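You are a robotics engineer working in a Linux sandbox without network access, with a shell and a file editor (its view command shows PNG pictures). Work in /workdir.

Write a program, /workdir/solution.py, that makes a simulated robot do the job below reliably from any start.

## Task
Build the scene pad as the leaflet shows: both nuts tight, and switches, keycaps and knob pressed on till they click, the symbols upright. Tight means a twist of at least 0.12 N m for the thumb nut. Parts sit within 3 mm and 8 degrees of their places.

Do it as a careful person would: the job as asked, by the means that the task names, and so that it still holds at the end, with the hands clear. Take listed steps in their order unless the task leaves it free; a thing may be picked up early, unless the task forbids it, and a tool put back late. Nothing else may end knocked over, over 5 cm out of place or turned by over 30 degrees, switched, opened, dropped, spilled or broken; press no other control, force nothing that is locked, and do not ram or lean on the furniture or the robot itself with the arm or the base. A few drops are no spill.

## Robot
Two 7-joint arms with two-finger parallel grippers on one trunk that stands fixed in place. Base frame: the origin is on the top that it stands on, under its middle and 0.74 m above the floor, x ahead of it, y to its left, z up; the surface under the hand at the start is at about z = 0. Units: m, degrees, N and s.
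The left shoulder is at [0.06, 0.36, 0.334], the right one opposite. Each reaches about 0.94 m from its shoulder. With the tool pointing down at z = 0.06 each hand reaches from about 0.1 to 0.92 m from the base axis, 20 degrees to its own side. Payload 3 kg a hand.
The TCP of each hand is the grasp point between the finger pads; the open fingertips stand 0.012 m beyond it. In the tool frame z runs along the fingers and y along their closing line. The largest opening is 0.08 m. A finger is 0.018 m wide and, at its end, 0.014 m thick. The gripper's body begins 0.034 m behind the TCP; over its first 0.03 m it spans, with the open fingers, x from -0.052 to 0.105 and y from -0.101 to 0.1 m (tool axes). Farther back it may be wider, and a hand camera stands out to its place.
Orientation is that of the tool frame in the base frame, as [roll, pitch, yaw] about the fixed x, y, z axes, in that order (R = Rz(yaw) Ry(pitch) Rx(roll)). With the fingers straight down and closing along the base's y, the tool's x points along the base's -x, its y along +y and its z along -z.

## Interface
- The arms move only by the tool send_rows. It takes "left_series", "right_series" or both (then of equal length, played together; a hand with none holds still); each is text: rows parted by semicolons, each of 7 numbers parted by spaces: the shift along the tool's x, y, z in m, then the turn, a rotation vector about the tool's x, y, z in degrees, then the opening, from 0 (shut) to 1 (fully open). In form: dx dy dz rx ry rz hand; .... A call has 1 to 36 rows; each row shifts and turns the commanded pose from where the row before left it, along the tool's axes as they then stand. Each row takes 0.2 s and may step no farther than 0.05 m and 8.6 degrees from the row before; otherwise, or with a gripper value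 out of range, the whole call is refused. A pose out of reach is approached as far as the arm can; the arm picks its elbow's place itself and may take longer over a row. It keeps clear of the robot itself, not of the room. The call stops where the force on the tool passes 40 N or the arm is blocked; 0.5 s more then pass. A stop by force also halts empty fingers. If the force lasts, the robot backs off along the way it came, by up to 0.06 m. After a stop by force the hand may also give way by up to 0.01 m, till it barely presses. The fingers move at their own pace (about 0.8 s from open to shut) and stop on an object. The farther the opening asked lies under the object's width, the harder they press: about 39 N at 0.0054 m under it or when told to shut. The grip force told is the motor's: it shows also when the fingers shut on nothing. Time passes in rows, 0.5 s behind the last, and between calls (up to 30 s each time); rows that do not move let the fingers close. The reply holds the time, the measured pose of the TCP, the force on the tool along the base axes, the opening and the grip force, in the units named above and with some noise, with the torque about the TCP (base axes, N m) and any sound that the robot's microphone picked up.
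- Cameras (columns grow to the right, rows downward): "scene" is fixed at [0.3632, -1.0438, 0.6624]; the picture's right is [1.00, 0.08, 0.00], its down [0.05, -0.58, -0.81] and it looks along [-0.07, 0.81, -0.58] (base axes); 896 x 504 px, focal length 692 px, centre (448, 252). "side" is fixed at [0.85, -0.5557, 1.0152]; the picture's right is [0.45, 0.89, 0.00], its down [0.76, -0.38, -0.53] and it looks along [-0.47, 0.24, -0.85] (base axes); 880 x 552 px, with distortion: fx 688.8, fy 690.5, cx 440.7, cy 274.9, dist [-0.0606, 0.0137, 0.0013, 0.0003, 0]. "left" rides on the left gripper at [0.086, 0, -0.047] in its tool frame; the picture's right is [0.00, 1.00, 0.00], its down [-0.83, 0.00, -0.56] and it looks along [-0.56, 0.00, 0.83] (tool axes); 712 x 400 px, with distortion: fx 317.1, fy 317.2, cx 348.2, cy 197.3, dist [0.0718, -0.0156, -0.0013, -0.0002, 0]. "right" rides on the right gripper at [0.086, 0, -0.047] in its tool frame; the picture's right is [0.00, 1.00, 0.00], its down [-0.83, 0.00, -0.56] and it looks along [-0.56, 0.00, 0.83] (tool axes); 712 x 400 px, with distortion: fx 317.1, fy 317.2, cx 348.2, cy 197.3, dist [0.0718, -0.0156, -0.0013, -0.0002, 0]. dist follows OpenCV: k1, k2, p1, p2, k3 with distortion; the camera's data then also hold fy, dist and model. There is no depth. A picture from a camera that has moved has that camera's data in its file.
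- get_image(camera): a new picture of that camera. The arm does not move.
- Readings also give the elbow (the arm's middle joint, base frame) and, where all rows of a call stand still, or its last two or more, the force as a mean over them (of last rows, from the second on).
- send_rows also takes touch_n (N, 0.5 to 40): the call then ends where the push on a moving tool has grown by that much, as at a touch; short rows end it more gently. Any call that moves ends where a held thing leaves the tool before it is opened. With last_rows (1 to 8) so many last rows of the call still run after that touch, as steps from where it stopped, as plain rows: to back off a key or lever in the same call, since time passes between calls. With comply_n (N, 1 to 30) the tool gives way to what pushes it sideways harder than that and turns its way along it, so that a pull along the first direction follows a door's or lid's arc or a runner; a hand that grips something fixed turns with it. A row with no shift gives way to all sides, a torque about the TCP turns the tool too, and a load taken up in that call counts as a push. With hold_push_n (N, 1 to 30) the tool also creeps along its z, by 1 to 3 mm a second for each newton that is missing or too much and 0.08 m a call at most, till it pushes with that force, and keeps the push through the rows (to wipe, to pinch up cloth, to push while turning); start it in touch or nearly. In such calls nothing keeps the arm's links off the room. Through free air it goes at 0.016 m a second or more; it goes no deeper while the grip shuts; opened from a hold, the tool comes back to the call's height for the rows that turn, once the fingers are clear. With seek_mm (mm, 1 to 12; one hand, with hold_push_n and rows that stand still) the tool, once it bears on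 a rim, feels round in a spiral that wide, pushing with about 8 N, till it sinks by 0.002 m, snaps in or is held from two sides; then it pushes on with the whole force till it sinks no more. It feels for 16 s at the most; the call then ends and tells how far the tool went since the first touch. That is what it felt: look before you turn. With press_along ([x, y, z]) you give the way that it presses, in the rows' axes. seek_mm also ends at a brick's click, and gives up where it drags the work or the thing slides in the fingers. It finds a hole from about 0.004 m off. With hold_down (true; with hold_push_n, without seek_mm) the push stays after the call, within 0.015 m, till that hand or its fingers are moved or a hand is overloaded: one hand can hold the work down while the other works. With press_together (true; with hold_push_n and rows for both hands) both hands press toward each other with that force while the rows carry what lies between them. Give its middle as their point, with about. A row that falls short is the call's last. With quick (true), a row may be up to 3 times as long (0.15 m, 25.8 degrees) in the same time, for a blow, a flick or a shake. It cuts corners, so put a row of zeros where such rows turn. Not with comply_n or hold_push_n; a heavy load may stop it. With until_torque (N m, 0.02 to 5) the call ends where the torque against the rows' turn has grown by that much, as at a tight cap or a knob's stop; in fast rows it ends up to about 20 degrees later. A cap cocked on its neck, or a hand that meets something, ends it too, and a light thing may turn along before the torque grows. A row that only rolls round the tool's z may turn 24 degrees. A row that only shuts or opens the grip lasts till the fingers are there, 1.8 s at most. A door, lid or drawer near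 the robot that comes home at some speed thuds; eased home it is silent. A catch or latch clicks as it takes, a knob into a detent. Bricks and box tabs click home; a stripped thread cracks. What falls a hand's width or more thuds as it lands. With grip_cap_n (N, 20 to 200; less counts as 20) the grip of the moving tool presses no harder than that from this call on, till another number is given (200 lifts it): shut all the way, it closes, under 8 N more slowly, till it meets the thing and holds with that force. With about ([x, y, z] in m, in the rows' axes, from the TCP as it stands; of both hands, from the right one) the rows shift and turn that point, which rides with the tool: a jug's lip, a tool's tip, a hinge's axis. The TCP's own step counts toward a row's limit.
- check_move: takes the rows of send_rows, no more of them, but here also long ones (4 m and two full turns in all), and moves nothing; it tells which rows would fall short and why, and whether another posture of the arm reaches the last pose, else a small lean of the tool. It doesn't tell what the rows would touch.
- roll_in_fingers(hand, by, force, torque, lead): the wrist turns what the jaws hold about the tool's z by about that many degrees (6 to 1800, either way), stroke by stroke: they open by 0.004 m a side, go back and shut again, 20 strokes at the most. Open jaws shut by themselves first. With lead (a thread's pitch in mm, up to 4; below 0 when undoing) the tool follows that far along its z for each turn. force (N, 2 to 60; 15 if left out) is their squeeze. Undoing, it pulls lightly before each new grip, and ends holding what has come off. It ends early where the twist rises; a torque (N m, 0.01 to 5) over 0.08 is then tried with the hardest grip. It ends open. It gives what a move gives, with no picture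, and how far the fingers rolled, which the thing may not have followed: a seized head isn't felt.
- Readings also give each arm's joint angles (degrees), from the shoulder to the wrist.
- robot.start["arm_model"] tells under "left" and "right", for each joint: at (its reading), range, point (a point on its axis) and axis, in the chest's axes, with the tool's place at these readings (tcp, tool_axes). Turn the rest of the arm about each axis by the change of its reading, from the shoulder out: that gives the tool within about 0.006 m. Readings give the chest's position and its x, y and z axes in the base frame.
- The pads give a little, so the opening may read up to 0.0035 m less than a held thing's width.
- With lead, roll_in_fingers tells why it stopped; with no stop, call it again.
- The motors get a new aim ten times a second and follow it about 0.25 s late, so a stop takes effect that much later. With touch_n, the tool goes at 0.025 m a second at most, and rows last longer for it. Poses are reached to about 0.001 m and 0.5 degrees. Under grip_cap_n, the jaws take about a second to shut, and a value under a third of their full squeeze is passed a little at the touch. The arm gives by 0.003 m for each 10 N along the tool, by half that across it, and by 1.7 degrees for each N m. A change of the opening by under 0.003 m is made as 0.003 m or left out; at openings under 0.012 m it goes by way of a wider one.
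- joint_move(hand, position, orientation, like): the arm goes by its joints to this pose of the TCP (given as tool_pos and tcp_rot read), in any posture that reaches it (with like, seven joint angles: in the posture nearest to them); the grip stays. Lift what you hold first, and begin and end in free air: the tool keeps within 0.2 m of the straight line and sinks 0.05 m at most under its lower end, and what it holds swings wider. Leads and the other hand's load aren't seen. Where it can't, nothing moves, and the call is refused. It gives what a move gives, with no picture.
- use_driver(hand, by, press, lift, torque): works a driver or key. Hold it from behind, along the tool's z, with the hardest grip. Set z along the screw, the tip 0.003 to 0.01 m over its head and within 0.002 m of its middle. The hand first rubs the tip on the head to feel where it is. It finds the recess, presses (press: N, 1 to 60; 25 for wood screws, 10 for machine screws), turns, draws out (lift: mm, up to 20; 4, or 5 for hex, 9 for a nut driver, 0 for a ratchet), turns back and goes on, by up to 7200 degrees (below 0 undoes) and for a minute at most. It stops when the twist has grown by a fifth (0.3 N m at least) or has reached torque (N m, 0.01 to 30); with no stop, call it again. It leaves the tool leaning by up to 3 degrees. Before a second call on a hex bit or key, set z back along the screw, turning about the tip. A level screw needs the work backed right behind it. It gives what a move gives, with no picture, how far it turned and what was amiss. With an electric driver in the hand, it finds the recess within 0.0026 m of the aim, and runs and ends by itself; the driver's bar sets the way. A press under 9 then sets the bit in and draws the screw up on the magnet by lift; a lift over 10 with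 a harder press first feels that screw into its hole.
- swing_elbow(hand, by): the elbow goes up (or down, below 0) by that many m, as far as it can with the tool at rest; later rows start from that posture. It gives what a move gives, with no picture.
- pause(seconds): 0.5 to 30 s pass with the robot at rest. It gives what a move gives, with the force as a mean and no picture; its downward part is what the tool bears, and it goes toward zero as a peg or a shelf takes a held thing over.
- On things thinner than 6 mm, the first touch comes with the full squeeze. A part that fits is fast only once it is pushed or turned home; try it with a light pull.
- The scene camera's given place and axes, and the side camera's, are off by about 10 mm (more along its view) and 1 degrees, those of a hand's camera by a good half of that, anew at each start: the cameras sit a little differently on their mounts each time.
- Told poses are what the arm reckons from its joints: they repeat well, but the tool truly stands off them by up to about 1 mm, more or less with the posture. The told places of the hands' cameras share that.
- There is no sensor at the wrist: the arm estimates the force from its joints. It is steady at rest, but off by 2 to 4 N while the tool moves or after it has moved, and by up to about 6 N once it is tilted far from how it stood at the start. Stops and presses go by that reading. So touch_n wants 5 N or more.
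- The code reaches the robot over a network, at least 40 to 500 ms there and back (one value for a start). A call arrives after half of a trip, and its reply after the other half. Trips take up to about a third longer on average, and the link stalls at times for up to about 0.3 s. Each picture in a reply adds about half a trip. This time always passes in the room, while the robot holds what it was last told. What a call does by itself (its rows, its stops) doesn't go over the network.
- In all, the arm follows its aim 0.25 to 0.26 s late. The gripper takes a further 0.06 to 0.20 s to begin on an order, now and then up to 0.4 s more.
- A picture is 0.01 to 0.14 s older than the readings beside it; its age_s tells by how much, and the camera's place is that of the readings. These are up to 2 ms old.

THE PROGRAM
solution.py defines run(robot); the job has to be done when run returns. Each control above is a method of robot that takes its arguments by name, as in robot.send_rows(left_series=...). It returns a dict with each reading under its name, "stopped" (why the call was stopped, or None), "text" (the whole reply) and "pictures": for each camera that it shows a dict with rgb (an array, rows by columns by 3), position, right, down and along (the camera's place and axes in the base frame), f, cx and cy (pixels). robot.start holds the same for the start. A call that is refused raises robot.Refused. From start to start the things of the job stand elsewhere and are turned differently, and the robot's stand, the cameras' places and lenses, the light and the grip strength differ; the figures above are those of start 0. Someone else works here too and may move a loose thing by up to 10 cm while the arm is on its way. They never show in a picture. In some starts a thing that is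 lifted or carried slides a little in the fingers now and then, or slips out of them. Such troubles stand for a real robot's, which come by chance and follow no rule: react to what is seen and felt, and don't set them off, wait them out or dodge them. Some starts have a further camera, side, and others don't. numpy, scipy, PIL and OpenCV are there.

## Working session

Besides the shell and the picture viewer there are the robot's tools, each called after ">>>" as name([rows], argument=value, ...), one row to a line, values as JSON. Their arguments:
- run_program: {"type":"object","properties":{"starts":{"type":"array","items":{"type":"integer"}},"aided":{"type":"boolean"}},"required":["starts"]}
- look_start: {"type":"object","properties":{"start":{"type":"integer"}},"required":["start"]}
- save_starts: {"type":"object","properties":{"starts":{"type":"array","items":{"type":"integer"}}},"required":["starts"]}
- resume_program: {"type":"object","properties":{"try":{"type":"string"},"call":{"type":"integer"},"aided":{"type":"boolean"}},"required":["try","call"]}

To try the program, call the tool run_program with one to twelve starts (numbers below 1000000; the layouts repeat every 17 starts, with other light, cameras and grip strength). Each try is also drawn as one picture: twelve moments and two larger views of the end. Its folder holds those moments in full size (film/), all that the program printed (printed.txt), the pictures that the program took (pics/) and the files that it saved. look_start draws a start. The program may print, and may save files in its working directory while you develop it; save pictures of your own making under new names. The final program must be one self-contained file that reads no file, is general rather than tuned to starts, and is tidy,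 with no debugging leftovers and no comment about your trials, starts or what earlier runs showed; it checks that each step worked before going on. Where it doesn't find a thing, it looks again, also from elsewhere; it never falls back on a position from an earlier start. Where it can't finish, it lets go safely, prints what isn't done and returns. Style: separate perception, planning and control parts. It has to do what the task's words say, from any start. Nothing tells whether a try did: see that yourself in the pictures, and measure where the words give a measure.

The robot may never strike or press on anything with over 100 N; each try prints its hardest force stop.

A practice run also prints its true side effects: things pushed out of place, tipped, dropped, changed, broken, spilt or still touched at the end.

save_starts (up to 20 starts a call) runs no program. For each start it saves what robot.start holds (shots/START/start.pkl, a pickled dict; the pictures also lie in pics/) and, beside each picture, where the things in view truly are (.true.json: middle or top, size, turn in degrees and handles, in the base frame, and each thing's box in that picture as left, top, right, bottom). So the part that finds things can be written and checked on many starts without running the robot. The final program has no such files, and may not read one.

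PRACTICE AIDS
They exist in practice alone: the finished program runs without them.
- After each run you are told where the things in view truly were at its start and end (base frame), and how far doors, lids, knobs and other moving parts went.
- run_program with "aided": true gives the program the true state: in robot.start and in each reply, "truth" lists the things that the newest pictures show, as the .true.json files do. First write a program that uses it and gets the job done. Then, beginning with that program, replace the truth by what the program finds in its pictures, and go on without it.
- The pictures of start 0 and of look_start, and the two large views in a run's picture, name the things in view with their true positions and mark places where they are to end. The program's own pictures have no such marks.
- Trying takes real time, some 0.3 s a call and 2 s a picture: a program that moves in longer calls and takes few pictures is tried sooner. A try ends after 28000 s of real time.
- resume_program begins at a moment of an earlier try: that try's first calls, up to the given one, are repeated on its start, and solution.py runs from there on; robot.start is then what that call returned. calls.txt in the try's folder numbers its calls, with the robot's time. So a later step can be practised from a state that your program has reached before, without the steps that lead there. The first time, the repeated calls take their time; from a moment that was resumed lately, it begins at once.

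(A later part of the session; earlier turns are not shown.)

```bash
cd /workdir && cat src/f_grasp.py src/g_hand.py
```

```text
# ------------------------------------------------------------------------------------------------------
# Where to look from, and how to take and set down a part
# ------------------------------------------------------------------------------------------------------

MOUNT = frame((0.086, 0, -0.047), Rotation.from_euler("xyz", (-34.2, 0, 90), degrees=True).as_matrix())
TIPS_TO_TOOL = DOWN @ shift(z=-FINGERTIP)
EASY = 90                                                   # a plan that costs less needs no alternative
ROLL = shift(z=8 * MM) @ turn("y", 83) @ shift(z=-8 * MM)   # as far as the hand can lean between taking and laying down
HOVER = 0.085                                               # height of the TCP over a place of work


def finger_corners(gap):
    """Corners of the two fingers in the tool frame."""
    profile = ((0, FINGERTIP), (0.0145, FINGERTIP), (0.028, -0.03), (0, -0.035))
    return [np.array([(x, way * (gap / 2 + y), z) for x in (-0.0095, 0.0095) for y, z in profile]) for way in (1, -1)]


def looking(point, yaw, lean, distance):
    """The tool pose from which the camera sees the point in its middle, leaning from the vertical toward the yaw."""
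    camera = level(*point, yaw) @ DOWN @ turn("y", 34.2 - lean) @ frame(rotation=MOUNT[:3, :3]) @ shift(z=-distance)
    return camera @ inv(MOUNT)


def hovering(kind, tool):
    """The pose, back along the fingers, at which the hand travels to and from a place of work."""
    height = HOVER + 0.01 * (kind is BOARD or kind is PLATE) + 0.08 * max(0.0, -tool[2, 0])
    return backed(tool, height - tool[2, 3])


def tips_of(tool):
    return apply(tool, (0, 0, FINGERTIP))


def lowest_point(tool):
    """Height of the fingertips, or of the hand's body if that is lower."""
    balls = np.r_[HAND_BALLS[:-FINGER_BALLS], [(x, 0, FINGERTIP, 0) for x in (-0.009, 0.009)]]
    return (apply(tool, balls[:, :3])[:, 2] - balls[:, 3]).min()


def opening_for(kind):
    return min(FULL_OPENING, kind.width + 0.012)


def load_of(kind, held):
    """Balls for a part that has this pose in the tool frame; small parts vanish between the fingers."""
    if kind.name not in SHEET_COLOURS:
        return NO_LOAD
    places = [(x, y, 0) for x in np.linspace(-0.07, 0.07, 8) for y in (-0.019, 0.019)]
    return np.c_[apply(held, places), np.full(len(places), 0.014)]


def fingers_clear(tool, opening, clutter):
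    """Whether the open fingers can come straight down to this pose."""
    tips = tool @ shift(z=FINGERTIP)
    x, y, z = apply(inv(level(*place_of(tips), yaw_of(tips))), clutter[:, :3]).T
    lean = 0.016 * tool[2, 0] / tool[2, 2]
    along = np.maximum(np.abs(x - lean / 2) - 0.009 - abs(lean) / 2, 0)
    gaps = np.hypot(along, np.maximum(np.abs(y) - opening / 2 - 0.016, 0))
    return bool(((gaps > clutter[:, 3]) | (z + clutter[:, 3] < lowest_point(tool) - tips[2, 3] - 0.3 * MM)
                 | (z - clutter[:, 3] > 0.03)).all())


# Ways to get at a part in a corner, with their risks: how the hand leans, how far the fingers reach past the
# part's middle (mm), and how askew they close on a square part.
TILTS = {0: 0, -12: 4, 15: 4, -22: 9, 30: 8, -33: 16, 43: 14, 50: 20, 55: 30, 58: 45}
BITES = {9: 0, 5: 3, 2: 9, -0.5: 20, -2.5: 35, -4: 55}
SKEWS = {0: 0, -11: 8, 11: 8, -22: 22, 22: 22}


def leaning_grips(kind):
    """Pairs of a risk and a grip, the surest first."""
    if kind.name in SHEET_COLOURS:
        return [(risk + yaw / 9, raised(grip, 0.009 * abs(np.sin(np.radians(tilt)))) @ turn("z", yaw) @ turn("y", tilt) @ TIPS_TO_TOOL)
                for tilt, risk in TILTS.items() for grip in kind.grips for yaw in ((0, 90) if kind is BOARD else (0,))]
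    grips, round_part = [], kind.turns == 12
    for tilt, bite, skew in itertools.product(TILTS, BITES, (0, 15) if round_part else SKEWS):
        tool = turn("y", tilt) @ TIPS_TO_TOOL
        tool = raised(tool, 0.7 * MM - lowest_point(tool))
        angle = np.radians(abs(tilt)) + 1e-6
        ahead = min(0.009 * np.cos(angle), (kind.waist - tips_of(tool)[2]) / np.tan(angle))
        short = ahead - bite * MM
        risk = TILTS[tilt] + BITES[bite] + (0 if round_part else SKEWS[skew])
        if (bite > 0 or not round_part) and short + 0.009 * np.cos(angle) > -2 * MM:
            grips += [(risk, turn("z", yaw_of(grip) + skew) @ shift(np.copysign(1, tilt) * short) @ tool) for grip in kind.grips]
    return sorted(grips, key=lambda pair: pair[0])


# How to move a part: the arm, the tool's pose on the part, and the part's pose at its goal.
Plan = namedtuple("Plan", "cost arm grip goal")


class Planner:
    def __init__(self, room, bench):
        self.room, self.bench = room, bench
        self.failed = []                                    # arms, with the poses at which they couldn't take a part

    def outlook(self, arms, point, distance, liked_lean):
        """The arm and posture that see the point most easily, from farther off if need be; or None."""
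        self.room.clutter = self.bench.clutter()
        options = []
        for farther, (rank, arm) in itertools.product((0, 0.04, 0.08, 0.14), enumerate(arms)):
            for yaw, lean in itertools.product(range(0, 360, 45), (5, 18, 34.2, 48)):
                q, cost = self.room.posture(arm, looking(point, yaw, lean, distance + farther))
                if q is not None and self._sees(arm, q, point):
                    options.append((cost + 25 * rank + (0.4 if liked_lean else 2) * abs(lean - (liked_lean or 5)) + 600 * farther, arm, q))
            if options and min(option[0] for option in options) < 30 + 1000 * farther + 25 * rank:
                break
        return min(options, key=lambda option: option[0])[1:] if options else None

    def _sees(self, arm, q, point):
        line = np.linspace(place_of(arm.chain.tool(q) @ MOUNT), point, 20)
        on_leaflet = ((line @ self.room.leaflet[:, :3].T + self.room.leaflet[:, 3]).max(1) < 0.01).any()
        return not on_leaflet and ball_gaps(np.c_[line, np.zeros(20)][None], self.room.in_the_way(arm, q))[0] > 0.012

    def calibration_postures(self, arm):
        """Over the base: one posture with the hand rolled all round, and two off to the sides."""
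        self.room.clutter = None

        def over(x, height):
            options = [self.room.posture(arm, self.bench.pad @ level(x, 0, height, yaw) @ DOWN) for yaw in range(0, 360, 45)]
            return min(options, key=lambda option: option[1])[0]

        middle = over(0, 0.13)
        rolled = [] if middle is None else [np.r_[middle[:6], roll] for roll in (85, 0, -85, -170)]
        postures = rolled + [q for q in (over(-0.06, 0.19), over(0.06, 0.19)) if q is not None]
        return [q for q in postures if self.room.clearance(arm, q)[0] > 0]

    def easiest(self, arm, tools):
        return min(tools, key=lambda tool: self._reach(arm, None, tool))

    def _reach(self, arm, kind, tool, load=NO_LOAD):
        return self.room.posture(arm, hovering(kind, tool), tool, load)[1]

    def _hopeless(self, arm, tool):
        """Whether the arm has failed at a pose much like this one, and with no less room."""
        return any(other is arm and apart(pose, tool) < 0.025 and norm(untwist(inv(pose) @ tool)[3:]) < 13
                   and self.room.hand_room(tool) < self.room.hand_room(pose) + 1.5 * MM for other, pose in self.failed)

    def _takes(self, arms, kind, part, grips):
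        """Plans, as yet without a goal, for the first few of the grips (with their risks) that can be made."""
        self.room.clutter = self.bench.clutter(but=part)
        obstacles = np.concatenate([self.room.clutter, MAST_BALLS] + [arm.chain.foot for arm in arms])
        plans = []
        for risk, grip in grips:
            tool = part @ grip
            if len(plans) < 24 and self.room.hand_room(tool) > 0 and fingers_clear(tool, opening_for(kind), obstacles):
                tried = [Plan(self._reach(arm, kind, tool) + 12 * rank + risk, arm, grip, None)
                         for rank, arm in enumerate(arms) if not self._hopeless(arm, tool)]
                plans += [plan for plan in tried if np.isfinite(plan.cost)]
        return sorted(plans, key=lambda plan: plan.cost)

    def _deliveries(self, kind, takes, goals, fits, weight=1):
        known, plans = {}, []
        for take, goal in itertools.product(takes, goals):
            tool = goal @ take.grip
            key = (take.arm.side, *np.round(tool[:3].ravel(), 3))
            if key not in known:
                known[key] = self._reach(take.arm, kind, tool, load_of(kind, inv(take.grip))) if fits(tool) else np.inf
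            plans.append(take._replace(cost=take.cost + weight * known[key], goal=goal))
        return sorted((plan for plan in plans if np.isfinite(plan.cost)), key=lambda plan: plan.cost)

    def to_seat(self, arms, part, seat):
        """Plans that take the part straight to its seat, with the goal in the pad's frame."""
        kind, pad = seat.kind, self.bench.pad
        takes = self._takes(arms, kind, part, [(0, grip @ TIPS_TO_TOOL) for grip in kind.grips])
        self.room.clutter = None
        goals = [pad @ seat.pose @ turn("z", 360 * k / kind.turns) for k in range(kind.turns)]
        between_rows = kind.name not in ("board", "plate", "nut")
        plans = self._deliveries(kind, takes, goals, lambda tool: not between_rows or abs(tool[:3, 1] @ pad[:3, 1]) > 0.99, 2)
        return [plan._replace(goal=inv(pad) @ plan.goal) for plan in plans]

    def at_seat(self, arms, seat):
        """The arm, and its posture, from which the fingers come down on the seat most easily."""
        self.room.clutter = None
        tools = [self.bench.pad @ raised(seat.pose, seat.kind.size[2]) @ turn("z", yaw) @ TIPS_TO_TOOL for yaw in (0, 180)]
        return min(itertools.product(arms, tools), key=lambda pair: self._reach(pair[0], None, pair[1]))

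    def off_pad(self, arms, stray):
        """Plans to take, from above, the thing that fills these points of the pad; each with the fingers' opening.

        The fingers are to get as low as the parts round it allow, with some room to both sides of it.
        """
        swept = patch(90, 20)[:, [1, 0, 2]]
        swept = swept[np.abs(swept[:, 1]) > 5 * MM]
        options = []
        for yaw, margin, offset in itertools.product(range(0, 180, 15), (14, 9, 4), (0, -4, 4)):
            low, high = np.percentile(apply(turn("z", -yaw), stray)[:, :2], (2, 98), axis=0)
            width = np.clip(high[1] - low[1], 0.016, 0.028)
            tips, opening = turn("z", yaw) @ shift(*(low + high) / 2 + (offset * MM, 0)), width + margin * MM
            flare = 3 * np.maximum(np.abs(swept[:, 1]) - opening / 2 - 0.015, 0)
            floor = (self.bench.relief(apply(tips, swept)) - flare).max()
            options.append(((2 * floor + width) / MM - 0.5 * margin + abs(offset), raised(tips, floor + MM), opening))
        self.room.clutter = None
        plans = []
        for (cost, tips, opening), arm, yaw in itertools.product(sorted(options, key=lambda option: option[0])[:12], arms, (0, 180)):
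            grip = tips @ turn("z", yaw) @ TIPS_TO_TOOL
            plans.append((Plan(cost + 0.1 * self._reach(arm, None, self.bench.pad @ grip), arm, grip, None), opening))
        return sorted((pair for pair in plans if np.isfinite(pair[0].cost)), key=lambda pair: pair[0].cost)

    def free_spots(self, kind, but=None):
        """Poses for the part on bare table near the pad, where both arms reach it easily; the best first."""
        pad, sheet = self.bench.pad, kind.name in SHEET_COLOURS
        places = apply(pad, ground((0, 0), 0.3, 0.02).reshape(-1, 3) * [1, 0.7, 1]) * [1, 1, 0]
        spots = np.array([level(*place, yaw_of(pad) + yaw) for place in places for yaw in range(0, 180 if sheet else 1, 30)])

        def room(balls):
            local = (balls[:, :2] - spots[:, None, :2, 3]) @ spots[:, :2, :2]
            return (norm(np.maximum(np.abs(local) - kind.size[:2] / 2, 0), axis=2) - balls[:, 3]).min(1, initial=1.0)

        leaflet = np.array(beads(*leaflet_corners(self.bench.leaflet)[[0, 3]], 0.04, 20))
        free = room(np.r_[self.bench.clutter(but), leaflet]) - 4 * MM
        known = room(np.c_[self.bench.unseen, np.full(len(self.bench.unseen), 0.02)]) > 0
        places = spots[:, :3, 3]
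        reaches = cdist(places[:, :2], [SHOULDER[:2], SHOULDER[:2] * (1, -1)])
        strain = np.abs(reaches - np.clip(reaches, 0.36, 0.66)).sum(1) + np.maximum(0, 0.25 - norm(places, axis=1))
        merit = 4 * np.minimum(free, 0.035) - strain - 0.15 * norm(places - place_of(pad), axis=1) + 0.1 * known
        usable = (free > 6 * MM) & (apply(inv(self.bench.leaflet), places)[:, 1] < 0)
        chosen = []
        for spot in spots[usable][np.argsort(-merit[usable])]:
            if len(chosen) < 24 and all(apart(spot, other) > 0.03 or yaw_of(spot) != yaw_of(other) for other in chosen):
                chosen.append(spot)
        return chosen

    def aside(self, kind, takes, part=None, lie=np.eye(4)):
        """Plans that bring a part, taken in one of these ways, to a free spot and leave it lying so.

        For a sheet, a spot is preferred from which it can go straight to its seat.
        """
        clutter, sheet, makeshift = self.bench.clutter(but=part), kind.name in SHEET_COLOURS, []
        for spot in self.free_spots(kind, part) if takes else []:
            self.room.clutter = clutter
            goals = [spot @ turn("z", yaw) @ lie for yaw in range(0, 360, 180 if sheet else 90)]
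            plans = self._deliveries(kind, takes, goals, lambda tool: fingers_clear(tool, opening_for(kind), clutter))
            if plans and (not sheet or self.to_seat(self.room.arms, plans[0].goal, SEATS[kind is PLATE])):
                return plans
            makeshift = makeshift or plans
        return makeshift

    def rolls(self, arms, kind, part):
        """Plans that lay a small part on its next side, rolling it toward its x."""
        tools = turn("y", -33) @ TIPS_TO_TOOL, turn("z", 180) @ turn("y", 50) @ TIPS_TO_TOOL
        grips = [(0, shift(2 * MM, 0, 0.7 * MM - lowest_point(tool)) @ tool) for tool in tools]
        return self.aside(kind, self._takes(arms, kind, part, grips), part, ROLL)

    def out_of_corner(self, arms, kind, part):
        """Plans that move a part which is hard to get at to a free spot, with the hand leaning if need be."""
        takes = self._takes(arms, kind, part, leaning_grips(kind))
        return next(filter(None, (self.aside(kind, takes[k:k + 4], part) for k in range(0, len(takes), 4))), [])


# ======================================================================================================
# Control
# ======================================================================================================

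class Setback(Exception):
    """Something didn't work this time; the job looks again and goes on from what it sees."""


class NoWay(Setback):
    """An arm can't get to where it is wanted."""


class Dropped(Setback):
    """A part slipped out of the fingers."""

    def __init__(self, kind, place):
        super().__init__(f"the {kind.name} slipped out of the fingers")
        self.kind, self.place = kind, place


class Link:
    """The calls to the robot, its newest readings, and whether a click was heard since a part was last taken."""

    def __init__(self, robot):
        self.robot, self.readings, self.clicked = robot, robot.start, False

    def call(self, name, **arguments):
        try:
            reply = getattr(self.robot, name)(**arguments)
        except self.robot.Refused as refusal:
            raise NoWay(f"the robot refused an order ({refusal})") from refusal
        if "time_s" in reply:
            self.readings = reply
        self.clicked |= any(sound in str(reply.get("heard", "")) for sound in ("snap", "click"))
        return reply


STILL = np.zeros(6)
STIFFNESS = np.array([6500, 6500, 3300])                    # N a metre, of the arm with the tool pointing down


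def steps_between(start, end, stride):
    gap = untwist(inv(start) @ end)
    count = max(1, int(np.ceil(max(norm(gap[:3]) / stride, norm(gap[3:]) / 8) - 1e-6)))
    poses = [blend(start, end, k / count) for k in range(count + 1)]
    return [untwist(inv(a) @ b) for a, b in zip(poses, poses[1:])]


class Arm:
    """One arm with its gripper and camera. Its poses are those that follow from the camera's told place."""

    def __init__(self, link, side):
        self.link, self.side = link, side
        self.chain = Chain(side, link.readings["arm_model"][side]["range"])
        self.mount = MOUNT                                  # of the camera, as it is told
        self.camera_fix = self.reading_fix = np.eye(4)
        self.aim, self.opening = self.pose, FULL_OPENING
        self.kind = self.held = None                        # what the fingers hold, and its pose in the tool frame
        self.held_gap, self.held_well = 0.0, True
        self.idle_force = np.zeros(3)
        self.table_z = 0.0                                  # as the fingertips last felt it

    def read(self, name):
        return np.array(self.link.readings[f"{self.side}_{name}"], float)

    @property
    def q(self):
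        return self.read("joint angles")

    @property
    def gap(self):
        return float(self.read("finger_gap"))

    @property
    def told_pose(self):
        return frame(self.read("tool_pos"), Rotation.from_euler("xyz", self.read("tcp_rot"), degrees=True).as_matrix())

    @property
    def pose(self):
        return self.reading_fix @ self.told_pose

    @property
    def load(self):
        return NO_LOAD if self.kind is None else load_of(self.kind, self.held)

    def look(self):
        view = View(self.link.call("get_image", camera=self.side)["pictures"][self.side], self.camera_fix)
        view.tool = view.told @ inv(self.mount)
        self.reading_fix = view.tool @ inv(self.told_pose)
        for finger in finger_corners(self.gap):
            view.hide(apply(view.tool, finger))
        return view

    def rows(self, steps):
        rows = (" ".join(f"{value:.6f}" for value in (*step, self.opening / FULL_OPENING)) for step in steps)
        return {f"{self.side}_series": "; ".join(rows)}

    def can_reach(self, *poses):
        """Asks the robot whether the tool would get to these poses, one after the other."""
        steps = [untwist(inv(a) @ b) for a, b in zip((self.aim, *poses), poses)]
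        return "fall short" not in self.link.robot.check_move(**self.rows(steps))["text"]

    def play(self, steps, **options):
        """Runs the steps as rows. Tells whether they ran to their end; if not, the aim is where the tool got."""
        for first in range(0, len(steps), 36):
            batch = steps[first:first + 36]
            reply = self.link.call("send_rows", **self.rows(batch), **options)
            ran = not reply["stopped"] and "out of reach" not in reply["text"]
            self.aim = reduce(np.matmul, map(twist, batch), self.aim) if ran else self.pose
            self.check_hold()
            if not ran:
                return False
        return True

    def check_hold(self):
        """Notices when the fingers close further on what they hold, and raises if they shut on nothing."""
        if self.kind and self.gap < self.held_gap - 1.5 * MM:
            self.link.call("pause", seconds=0.6)
            self.held_gap = self.gap
            if self.gap < 1.5 * MM:
                kind, self.kind = self.kind, None
                raise Dropped(kind, place_of(self.pose))

    def move(self, target, stride=0.04):
        if not self.play(steps_between(self.aim, target, stride) + [STILL]):
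            if norm(place_of(self.pose) - place_of(target)) > 6 * MM:
                raise NoWay(f"the {self.side} hand was stopped on its way")

    def rise(self, height, stride=0.04):
        self.move(raised(self.aim, height), stride)

    def steer(self, target, tolerance=0.25 * MM, lever=0.03):
        """Comes down on the target again and again, till the joints' friction leaves the fingertips on it."""
        for attempt in range(12):
            miss = untwist(inv(self.pose) @ target)
            astray = norm((tips_of(target) - tips_of(self.pose))[:2]) + lever * np.radians(abs(miss[5]))
            if astray < tolerance * (1 + 0.15 * attempt) and abs(miss[2]) < 1.5 * MM and norm(miss[3:5]) < 0.9:
                return
            aim = self.aim @ twist(miss * (0.7 if attempt else 1.0))
            above = raised(aim, 4 * MM)
            if not self.play(steps_between(self.aim, above, 0.02) + [STILL] + steps_between(above, aim, 2 * MM) + [STILL]):
                raise NoWay(f"the {self.side} hand was stopped while lining up")

    def touch(self, height, lift=raised):
        """Sinks slowly till the TCP is at that height or something bears it, and tells whether something does.

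        The force is only an estimate, so a touch counts when the next try gets no farther.
        """
        start, self.idle_force = self.aim, self.read("force")
        for _ in range(8):
            before = self.pose[2, 3]
            ran = self.play(steps_between(self.aim, lift(self.aim, min(0.0, height - before)), 1.2 * MM) + [STILL], touch_n=5)
            if ran and self.pose[2, 3] < height + 1.5 * MM:
                return False
            if ran and self.pose[2, 3] > self.aim[2, 3] + 3.5 * MM:    # the robot keeps off itself there
                self.aim = self.pose
                break
            borne = lift(start, self.pose[2, 3] - start[2, 3])
            if ran:
                self.move(borne)
            self.aim = borne
            if before - self.pose[2, 3] < 0.5 * MM:
                break
        return True

    def press(self, force, depth):
        """After a touch, pushes down till it clicks or the force or the depth is reached, and lets up again.

        The hand gives way to the side as it goes, since the arm's spring would otherwise push aslant.
        """
        start, top = self.aim, self.pose[2, 3]
        for _ in range(30):
            excess = self.read("force") - self.idle_force - (0, 0, force)
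            if excess[2] > -1.5 or top - self.pose[2, 3] > depth or self.link.clicked:
                break
            step = np.clip(excess / STIFFNESS, np.array([-0.7, -0.7, -1.3]) * MM, np.array([0.7, 0.7, -0.5]) * MM)
            if not self.play(steps_between(self.aim, frame(step) @ self.aim, 2 * MM) + [STILL] * 2):
                break
        self.move(raised(start, self.pose[2, 3] - start[2, 3]), 4 * MM)

    def grip(self, opening):
        self.opening = opening
        self.play([STILL], grip_cap_n=40)

    def screw(self, degrees, pitch, torque):
        """Turns what is between the fingers, stroke by stroke. Tells how far, and why it stopped early if it did."""
        reply = self.link.call("roll_in_fingers", hand=self.side, by=degrees, lead=pitch / MM, torque=torque, force=40)
        self.aim, self.opening = self.pose, self.gap
        return float(reply["fingers rolled"]), reply["stopped"] or ""

    def swing(self, q):
        """Goes by the joints to a posture, in shorter legs if need be; tells whether the robot took the orders."""
        target, start = self.chain.tool(q), self.q
        angles = Rotation.from_matrix(target[:3, :3]).as_euler("xyz", degrees=True)
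        try:
            reply = self.link.call("joint_move", hand=self.side, position=place_of(target).tolist(),
                                   orientation=angles.tolist(), like=np.asarray(q, float).tolist())
        except NoWay:
            return np.abs(q - start).max() > 40 and self.swing((start + q) / 2) and self.swing(q)
        if reply["stopped"]:
            self.aim = self.pose
            self.check_hold()
            raise Setback(f"the {self.side} arm was stopped on its way")
        self.aim = self.reading_fix @ target
        self.check_hold()
        return True

    def travel(self, room, goal, dice):
        """Goes to a posture along a free route; a part is carried low and gently where that can be done."""
        way = room.straight_way(self, goal, self.load) if self.kind else None
        if way and self.play([untwist(inv(a) @ b) for a, b in zip(way, way[1:])] + [STILL]):
            if np.abs(goal - self.q).max() < 25 or self.swing(goal):
                return
        for _ in range(3):
            start = self.q
            if np.abs(goal - start).max() < 1:
                return
            for route in itertools.islice(room.routes(self, goal, self.load, dice), 8):
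                way = [start] + route
                if all(self.swing(q) for a, b in zip(way, way[1:]) for q in legs(self.chain, a, b)):
                    return
                if np.abs(self.q - start).max() > 1:
                    break
        raise NoWay(f"the {self.side} arm found no way")
```

```bash
cd /workdir && cat src/c_shapes.py src/c_spot.py
```

```text
# ------------------------------------------------------------------------------------------------------
# The things' edges as an eye sees them, in frames with the origin under each thing's middle
# ------------------------------------------------------------------------------------------------------

def base_edges(eye):
    return join(outline(rectangle(175.3, 75.7, z=7.4), DARK, 4, eye, 4),
                outline(rectangle(155.7, 43.9, z=14), LIGHT, 4, eye, 1),
                outline(rectangle(160.1, 4.3, y=-34.4, z=8.7), ORANGE, 4))


def covered_base_edges(eye):
    return join(outline(rectangle(175.3, 75.7, z=7.4), DARK, 4, eye, 4),
                outline(rectangle(160.1, 4.3, y=-34.4, z=8.7), ORANGE, 4))


def leaflet_corners(pose):
    half, depth = LEAFLET_WIDTH / 2, LEAFLET_DEPTH
    return apply(pose, [(x, y, z) for x in (-half, half) for y, z in ((0, 0), (depth, 0), (LEAFLET_LEAN, LEAFLET_HEIGHT))])


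def leaflet_edges(eye):
    face = leaflet_corners(np.eye(4))[[0, 3, 5, 2]]
    return strokes(face, np.roll(face, -1, 0), face.mean(0), PAPER, 8)


def sheet_edges(thickness, hue, eye):
    edges = silhouette(rectangle(160, 58), rectangle(160, 58, z=thickness), hue, 4, eye)
    return pick(edges, (np.abs(edges.at[:, :2]) < np.array(SHEET) / 2 - 4 * MM).any(1))


def board_edges(eye):
    holes = [outline(circle(6, x / MM, y / MM, 1.6, 10)[::-1], GREEN, 3, eye) for x, y in STUDS]
    encoder = silhouette(square(12, 38, 0, 1.6), square(12, 38, 0, 8), -GREEN, 3, eye)
    return join(sheet_edges(1.6, GREEN, eye), encoder, *holes)


def plate_edges(eye):
    holes = [outline(square(14.1, x / MM, y / MM, 5)[::-1], ORANGE, 3, eye, 1.5) for x, y in KEYS.values()]
    holes += [outline(circle(5.5, x / MM, y / MM, 5, 10)[::-1], ORANGE, 3, eye) for x, y in STUDS]
    return join(sheet_edges(5, ORANGE, eye), outline(square(15.2, 38, 0, 5)[::-1], ORANGE, 3, eye, 1.5), *holes)


def nut_edges(eye):
    return join(silhouette(circle(17.35, z=2.2), circle(17.35, z=11), YELLOW, 3, eye),
                outline(circle(5.6, z=11, count=10), DARK, 3))


def nut_marks(eye):
    return join(outline(circle(17.2, z=11), SHINY, 3), outline(circle(5.6, z=11, count=16), DARK, 3))


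def seated_nut_edges(eye):
    return join(silhouette(circle(17.35, z=2.2), circle(17.35, z=11), GREEN, 3, eye, False),
                outline(circle(5, z=12, count=10), BLUE, 3))


def near_sides(side, z, hue, eye):
    """The sides of a square that face the eye; the hue is that of their outer neighbour against them."""
    return outline(square(side, z=z)[::-1], hue, 1.5, eye, 1.5)


def stem_edges(eye):
    red = outline(square(6.65, z=11.5), RED, 1.2, inset=0.6)
    return pick(red, red.at[:, :2] @ unit(eye[:2]) > -MM)


def switch_edges(eye):
    return join(stem_edges(eye), outline(square(12.7, z=11.4), LIGHT, 1.5, inset=1), near_sides(15.6, 4.9, DARK, eye),
                near_sides(13.6, 1.1, LIGHT, eye))


def switch_marks(eye):
    return join(stem_edges(eye), near_sides(12.7, 11.5, SHINY, eye), near_sides(15.6, 4.9, DARK, eye))


def seated_switch_edges(eye):
    return join(stem_edges(eye), outline(square(12.7, z=11.4), SHINY, 1.5, inset=1), near_sides(15.6, 5, ORANGE, eye))


PLUS = np.array([(x * c - y * s, x * s + y * c, 10) for c, s in ((1, 0), (0, 1), (-1, 0), (0, -1))
                 for x, y in ((4.85, -1.4), (4.85, 1.4), (1.4, 1.4))]) * MM
# For each cap: the hue of its body against grey, the hue of its symbol against its body, and the symbol.
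CAP_LOOKS = {
    "record": (RED, (0, 0.5, 0.5), [circle(8.6, z=10, count=16)]),
    "play": (GREEN, LIGHT, [np.array([(-3.3, -4.75, 10), (4.9, 0, 10), (-3.3, 4.75, 10)]) * MM]),
    "pause": (YELLOW, -YELLOW / 2, [rectangle(2.5, 8.6, x, z=10) for x in (-2.3, 2.3)]),
    "stop": (DARK, LIGHT, [square(7.5, z=10)]),
    "plus": (BLUE, LIGHT, [PLUS]),
    "minus": (-GREEN / 2 + BLUE * 0.8, LIGHT, [rectangle(9.6, 2.75, z=10)]),
}


def symbol_edges(name, eye):
    _, ink, symbol = CAP_LOOKS[name]
    return join(*(outline(corners, ink, 1.3, inset=0.5) for corners in symbol))


def cap_edges(name, eye):
    return join(silhouette(square(17.8), square(15.3, z=9.4), CAP_LOOKS[name][0], 1.5, eye), symbol_edges(name, eye))


def knob_edges(eye):
    side = silhouette(circle(19.8, count=72), circle(19.8, z=15.2, count=72), SHINY, 0.85, eye)
    return join(outline(circle(18.3, z=16, count=66), SHINY, 0.85), pick(side, side.at[:, 2] < 15 * MM))


# A kind of part: its edges, those of them that show against any background, the support that a true sighting
# has at least, its width between the fingers, its box, the number of turns about its axis that leave it the
# same, the places of the fingertips on it, and the height at which the fingers have to cover it.
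Kind = namedtuple("Kind", "name edges marks sure width size turns grips waist", defaults=[0.0])


def small_kind(name, edges, marks, sure, width, height, turns, tips, waist):
    grips = [level(0, 0, tips * MM, yaw) for yaw in range(0, 360, 30 if turns == 12 else 90)]
    return Kind(name, edges, marks, sure, width * MM, np.array([width, width, height]) * MM, turns, grips, waist * MM)


BOARD = Kind("board", board_edges, board_edges, 0.42, 12 * MM, np.array([*SHEET, BOARD_THICK]), 1,
             [level(*SHAFT, 2.8 * MM, yaw) for yaw in (90, -90)])
PLATE = Kind("plate", plate_edges, plate_edges, 0.42, SHEET[1], np.array([*SHEET, PLATE_THICK]), 1,
             [level(0, 0, 0.5 * MM, yaw) @ shift(-22 * MM) for yaw in (0, 180)])
NUT = small_kind("nut", nut_edges, nut_marks, 0.52, 17.4, 11, 12, 4.5, 7)
SWITCH = small_kind("switch", switch_edges, switch_marks, 0.48, 15.6, 15, 4, 3, 5.4)
KNOB = small_kind("knob", knob_edges, knob_edges, 0.48, 20, 16, 12, 4, 9)
CAPS = {name: small_kind(name, partial(cap_edges, name), partial(symbol_edges, name), 0.55, 18, 10, turns, 0.7, 1.5)
        for name, turns in zip(KEYS, (4, 1, 2, 4, 4, 2))}
SMALL_KINDS = {kind.name: kind for kind in (NUT, SWITCH, KNOB, *CAPS.values())}
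SHEET_COLOURS = {"board": "green", "plate": "orange"}


def lump_of(kind):
    """Stands for a small part that may lie in any way, so that it has no edges to be known by."""
    return small_kind(kind.name, None, None, 0, 26, 16, 12, 0.7, 5)


# A place in the pad: the part's edges and pose there, how high over it the part can first touch, and under
# which height it has found its way in.
Seat = namedtuple("Seat", "label kind edges pose entry entered")
SEATS = (
    [Seat("board", BOARD, board_edges, shift(z=DECK_Z), 20 * MM, 12 * MM),
     Seat("plate", PLATE, plate_edges, shift(z=PLATE_Z - PLATE_THICK), 18.4 * MM, 11 * MM)]
    + [Seat(f"{side} nut", NUT, seated_nut_edges, shift(*stud, PLATE_Z), 13.4 * MM, 7.5 * MM)
       for side, stud in zip(SIDES, STUDS)]
    + [Seat(f"{name} switch", SWITCH, seated_switch_edges, shift(*key, SWITCH_Z), 6 * MM, 3.6 * MM)
       for name, key in KEYS.items()]
    + [Seat(f"{name} cap", CAPS[name], partial(symbol_edges, name), shift(*key, 27.1 * MM), 4 * MM, 2.9 * MM)
       for name, key in KEYS.items()]
    + [Seat("knob", KNOB, knob_edges, shift(*SHAFT, 27 * MM), 10 * MM, 8 * MM)])


def unhidden(edges, eye, corners):
    """Those of the edges that no upright box with these corners hides from the eye."""
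    ends = (np.array([corners.min(0), corners.max(0)])[:, None] - edges.at) / (eye - edges.at + 1e-9)
    return pick(edges, np.maximum(ends.min(0).max(1), 0) >= ends.max(0).min(1))


def built_edges(seats, eye):
    """The plate and the small parts on it, in the pad's frame."""
    shaft = box_corners(shift(*SHAFT), (6 * MM, 6 * MM, SHAFT_TOP))
    sets = []
    for seat in (seat for seat in seats[1:] if seat.kind is not NUT):
        edges = moved(seat.pose, seat.edges(eye - place_of(seat.pose)))
        if seat.kind is PLATE:                              # the base's stripe blurs the plate's front edge
            edges = unhidden(pick(edges, edges.at[:, 1] > MM - SHEET[1] / 2), eye, shaft)
        for other in seats[2:]:
            if other is not seat:
                edges = unhidden(edges, eye, box_corners(other.pose, other.kind.size, 0.3 * MM))
        sets.append(edges)
    return join(*sets)


def box_corners(pose, size, margin=0.0):
    length, width, height = np.asarray(size) / MM + margin / MM * np.array([2, 2, 1])
    return apply(pose, np.r_[rectangle(length, width), rectangle(length, width, z=height)])


# ------------------------------------------------------------------------------------------------------
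# Finding things without knowing where they are
# ------------------------------------------------------------------------------------------------------

def ramp(values, low, high):
    return np.clip((values - low) / (high - low), 0, 1).astype(np.float32)


def colour_maps(view):
    light, red, yellow = np.moveaxis(view.tints, -1, 0)
    brightest = cv2.dilate(light, np.ones((9, 9)))
    busy = cv2.blur(brightest - cv2.erode(light, np.ones((9, 9))), (15, 15))
    return {"orange": ramp(red, 0.2, 0.45) * ramp(yellow, 0.3, 0.6),
            "green": ramp(-red, 0.1, 0.3),
            "dark": ramp(-light, 0.25, 0.55) * ramp(np.abs(red), 0.35, 0.2),
            "print": ramp(cv2.blur(brightest, (15, 15)), 0.02, 0.15) * ramp(busy, 0.2, 0.45)}


def patch(length, width, x=0.0, y=0.0, z=0.0, rim=None):
    """Points that fill a level rectangle, or only its rim; in mm."""
    points = np.stack(np.meshgrid(np.linspace(-0.5, 0.5, 41) * length, np.linspace(-0.5, 0.5, 21) * width, 0), -1)
    points = points.reshape(-1, 3)
    if rim:
        points = points[(np.abs(points[:, :2]) >= np.array([length, width]) / 2 - rim).any(1)]
    return (points + [x, y, z]) * MM


def sheet_stencil(colour, height):
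    return [(colour, 1, patch(152, 52, z=height)), (colour, -1, patch(184, 80, z=height, rim=5))]


# Stencils: the colour to look for, whether it speaks for or against the thing, and where.
BASE_STENCIL = [("dark", 1, patch(170, 70, y=1, z=8, rim=6)), ("orange", 0.4, patch(150, 1, y=-34.4, z=8)),
                ("dark", -1, patch(198, 98, z=8, rim=4)), ("orange", -2, patch(150, 50, y=5, z=12))]
LEAFLET_STENCIL = (
    [("print", 0.25, patch(400, 20, y=share * LEAFLET_LEAN / MM, z=share * LEAFLET_HEIGHT / MM))
     for share in (0.1, 0.35, 0.6, 0.85)]
    + [("print", -0.4, patch(400, 20, y=-40))]
    + [("print", -0.2, patch(20, 20, x, 0.35 * LEAFLET_LEAN / MM, 0.35 * LEAFLET_HEIGHT / MM)) for x in (-245, 245)])


def ground(middle, half, cell):
    """A square grid of points on the table."""
    steps = np.arange(-half, half, cell)
    return np.stack(np.meshgrid(steps + middle[0], steps + middle[1], 0), -1)[:, :, 0]


def best_match(views, stencil, middle, half, cell, yaws):
    """The level pose within the square at which the stencil suits the views best, and its score (about 1)."""
    grid, maps = ground(middle, half, cell), [colour_maps(view) for view in views]
    layers = []
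    for colour, _, points in stencil:
        spots = grid + [0, 0, points[0, 2]]
        seen = sum(view.plan(np.ones(view.hidden.shape, np.float32), spots) for view in views)
        layers.append(sum(view.plan(own[colour], spots) for view, own in zip(views, maps)) / np.maximum(seen, 1))
    reach = int(max(norm(points[:, :2], axis=1).max() for _, _, points in stencil) / cell) + 1
    winner, best_score = None, -np.inf
    for yaw in yaws:
        score = 0
        for layer, (_, weight, points) in zip(layers, stencil):
            kernel = np.zeros((2 * reach + 1,) * 2, np.float32)
            columns, rows = np.round(apply(turn("z", yaw), points)[:, :2] / cell).astype(int).T + reach
            np.add.at(kernel, (rows, columns), weight / len(points))
            score = score + cv2.filter2D(layer, -1, kernel, borderType=cv2.BORDER_CONSTANT)
        if score.max() > best_score:
            winner, best_score = level(*grid[np.unravel_index(score.argmax(), score.shape)], yaw), score.max()
    return winner, best_score


def stripe_redness(views, base):
    stripe = apply(base, patch(150, 5, y=-34.4, z=8.7))[None]
    return max(view.plan(view.tints[..., 1], stripe).mean() for view in views)


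def fit_leaflet(views, guess):
    return sweep(leaflet_edges, views, guess, 0.045, range(-14, 15), 2.5 * MM)[0]


def find_leaflet_and_base(views):
    """Their poses from views of the whole table; None for one that isn't seen."""
    leaflet, score = best_match(views, LEAFLET_STENCIL, (0.3, 0), 0.7, 0.012, range(0, 360, 5))
    if score < 0.6:
        return None, None
    leaflet = fit_leaflet(views, leaflet)
    views, sightings = [view.without(leaflet_corners(leaflet)) for view in views], []
    for view in views:
        rough, _ = best_match([view], BASE_STENCIL, (0.25, 0), 0.5, 4 * MM, range(0, 360, 5))
        sightings += [settle(base_edges, [view], rough @ turn("z", yaw), (0.01, 0.01, 0.2 * MM, 0.01, 0.01, 4), (4, 3, 2, 1.5))
                      for yaw in (0, 180)]
    base = max(sightings, key=lambda sighting: sighting.support * sighting.count)
    front = max((base.pose, base.pose @ turn("z", 180)), key=partial(stripe_redness, views))
    return leaflet, front if base.support > 0.5 and stripe_redness(views, front) > 0.15 else None


def camera_fix_and_base(views, guess):
    """The correction of the camera's told pose, and the base's pose, on which all the views agree; or None."""
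    fit = adjust(base_edges, views, lambda view, x: inv(view.told @ twist(x[:6])) @ guess @ twist(x[6:]),
                 [6 * MM] * 3 + [0.6] * 3 + [0.01, 0.01, MM, 0.1, 0.1, 3], (30, 25, 20, 15, 10, 8, 5, 3, 2, 2))
    if len(views) >= 4 and fit.support > 0.6:
        return twist(fit.values[:6]), guess @ twist(fit.values[6:])


Blob = namedtuple("Blob", "place name distance")
HUES = {"minus": -56, "plus": -113, "play": 164, "record": 30, "pause": 80}


def name_by_colour(tints):
    """What a small thing seems to be, from the tints of a patch that covers it."""
    light, red, _ = np.sort(tints, 0).T
    _, *colour = tints[np.argsort(-norm(tints[:, 1:], axis=1))[:40]].mean(0)
    hue, depth = np.degrees(np.arctan2(colour[1], colour[0])), norm(colour)
    darkest, lightest = light[:30].mean(), light[-15:].mean()
    if depth > 0.38:
        name = min(HUES, key=lambda name: abs(wrap(HUES[name] - hue)))
        return "nut" if name == "pause" and (hue < 77 or depth < 0.88) else name
    if red[-6:].mean() > 0.17:
        return "switch"
    if darkest < -0.72 and lightest > 0.08:
        return "stop"
    return "knob" if depth < 0.15 and darkest < -0.15 else None


def blobs(view):
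    """The small things that stand alone on the table in this view."""
    eye, cell = place_of(view.camera), 2 * MM
    grid = ground(eye, min(1.6 * eye[2], 0.4), cell) + [0, 0, 8 * MM]
    tints = view.plan(cv2.GaussianBlur(view.tints, (0, 0), max(0.5, 0.4 * cell * view.lens[0, 0] / eye[2])), grid)
    shown = view.plan(np.ones(view.hidden.shape, np.uint8), grid)
    table = cv2.medianBlur(np.clip(128 + 100 * tints, 0, 255).astype(np.uint8), 31) / np.float32(100) - 1.275
    tints = (tints - table) * shown[..., None]
    fine, coarse = (cv2.GaussianBlur(view.tints[..., 0], (0, 0), blur) for blur in (0.7, 2))
    detail = view.plan(cv2.GaussianBlur(np.abs(fine - coarse), (0, 0), 1.5), grid)
    detail = np.maximum(detail - 1.5 * np.median(detail[shown >= shown.max()]), 0)
    energy = cv2.GaussianBlur(norm(tints * np.float32([0.6, 1, 0.7]), axis=2), (0, 0), 1.0)
    lumps = cv2.GaussianBlur(np.minimum(energy + 4 * detail, 0.35), (0, 0), 2.8)
    peaks = (lumps == cv2.dilate(lumps, np.ones((11, 11)))) & (lumps > 0.14) & (norm(table[..., 1:], axis=2) < 0.15)
    peaks &= cv2.erode(shown, np.ones((13, 13)), borderValue=0) > 0
    spokes = np.arange(5, 15)[:, None, None] * circle(2, count=24)[:, :2] / MM
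    found = []
    for row, column in zip(*np.nonzero(peaks)):
        alone = view.sample(spokes + [column, row], energy).min(0).max() < 0.75 * min(lumps[row, column], 0.2)
        right, down = np.round(np.clip(3 * (grid[row, column] - eye)[:2] / eye[2], -2, 2)).astype(int)
        name = name_by_colour(tints[max(row + down - 6, 0):row + down + 7, max(column + right - 6, 0):column + right + 7].reshape(-1, 3))
        if alone and name:
            found.append(Blob(grid[row, column] * [1, 1, 0], name, norm(grid[row, column] - eye)))
    return found


def steps_across(shape, view, pose, offsets, width):
    """The colour steps across the shape's visible edges (offsets x edges x 3) as it is shifted, and their hues."""
    middle = apply(pose, (0, 0, 8 * MM))
    slides = (view.project(middle + offsets) - view.project(middle)).reshape(-1, 1, 2)
    edges = shape(place_of(inv(pose) @ view.camera))
    shown, pixels, normals = in_picture(view, moved(inv(view.camera) @ pose, edges))
    if shown.sum() < 8:
        return np.zeros((*offsets.shape[:-1], 1, 3)), SHINY[None]
    steps = np.subtract(*(view.sample(pixels + slides + way * normals, view.smooth) for way in (-width, width)))
    return steps.reshape(*offsets.shape[:-1], -1, 3), edges.hue[shown]


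def sweep(shape, views, guess, reach, yaws, cell=MM):
    """Poses within the level reach of the guess at which the shape lies best on edges: one for each yaw, best first."""
    offsets, found = ground((0, 0), reach, cell).reshape(-1, 3), []
    for pose in guess @ turn("z", np.array(yaws)):
        contrasts = np.hstack([contrast(*steps_across(shape, view, pose, offsets, 1.5)) for view in views])
        scores = np.tanh(contrasts / 25).mean(1)
        found.append((scores.max(), frame(offsets[scores.argmax()]) @ pose))
    return [pose for _, pose in sorted(found, key=lambda item: -item[0])]


def faint_fit(shape, view, guess, reach):
    """The pose, within the level reach of the guess, of a thing that mirrors what is round it.

    Its edges are faint and of any colour, so the steps are averaged along them and count by how far they stand
    out from the steps beside them.
    """
    offsets = ground((0, 0), reach + 2 * MM, 0.4 * MM)
    steps = uniform_filter1d(steps_across(shape, view, guess, offsets, 0.9)[0], 6, axis=2)
    sizes = norm(steps - gaussian_filter(steps, (3, 3, 0, 0)), axis=-1)
    scores = (sizes / (gaussian_filter(sizes, (4, 4, 0)) + 3)).mean(-1)
    scores = (scores - np.median(scores)) * (np.abs(offsets).max(-1) <= reach)
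    peak = norm(offsets - offsets.reshape(-1, 3)[scores.argmax()], axis=-1) < 0.6 * MM
    weights = np.maximum(scores[peak] - 0.6 * scores.max(), 1e-9)
    return Sighting(frame(np.average(offsets[peak], 0, weights)) @ guess, scores.max(), sizes.shape[-1])


def recognise(kind, view, guess, spreads):
    """The pose of a part near the guess, whatever is behind it."""
    return faint_fit(knob_edges, view, guess, 3 * spreads[0]) if kind is KNOB else settle(kind.marks, [view], guess, spreads)


def locate(kind, view, guess, reach=5 * MM, yaws=(-8, 0, 8)):
    """The pose of a part that the view shows within a few millimetres and degrees of the guess."""
    if kind.name in SHEET_COLOURS:
        return settle(kind.edges, [view], guess, (6 * MM, 6 * MM, 5 * MM, 4, 4, 4), (16, 12, 8, 5, 3, 2, 1.5))
    guess = level(*place_of(guess)[:2], 0, yaw_of(guess))
    if kind is KNOB:
        return faint_fit(kind.edges, view, guess, reach)
    starts = sweep(kind.edges, [view], guess, reach, [0] if kind is NUT else yaws)[:3]
    pose, support, count = best(settle(kind.edges, [view], start, ON_TABLE, (3, 2, 1.5)) for start in starts)
    support = np.sqrt(support * settle(kind.marks, [view], pose, ON_TABLE, (2, 1.5)).support)
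    return Sighting(frame(place_of(pose), guess[:3, :3]) if kind is NUT else pose, support, count)


def discover(kind, view, rough):
    """The pose of a part whose place is roughly known, but not how it is turned."""
    if kind.name not in SHEET_COLOURS:
        return locate(kind, view, rough, 15 * MM, np.arange(0, 360 / kind.turns, 10))
    starts = [raised(rough, height) @ turn("z", yaw) for yaw in (0, 180) for height in (0, 0.014, 0.028)]
    return locate(kind, view, best(locate(kind, view, start) for start in starts).pose)
```

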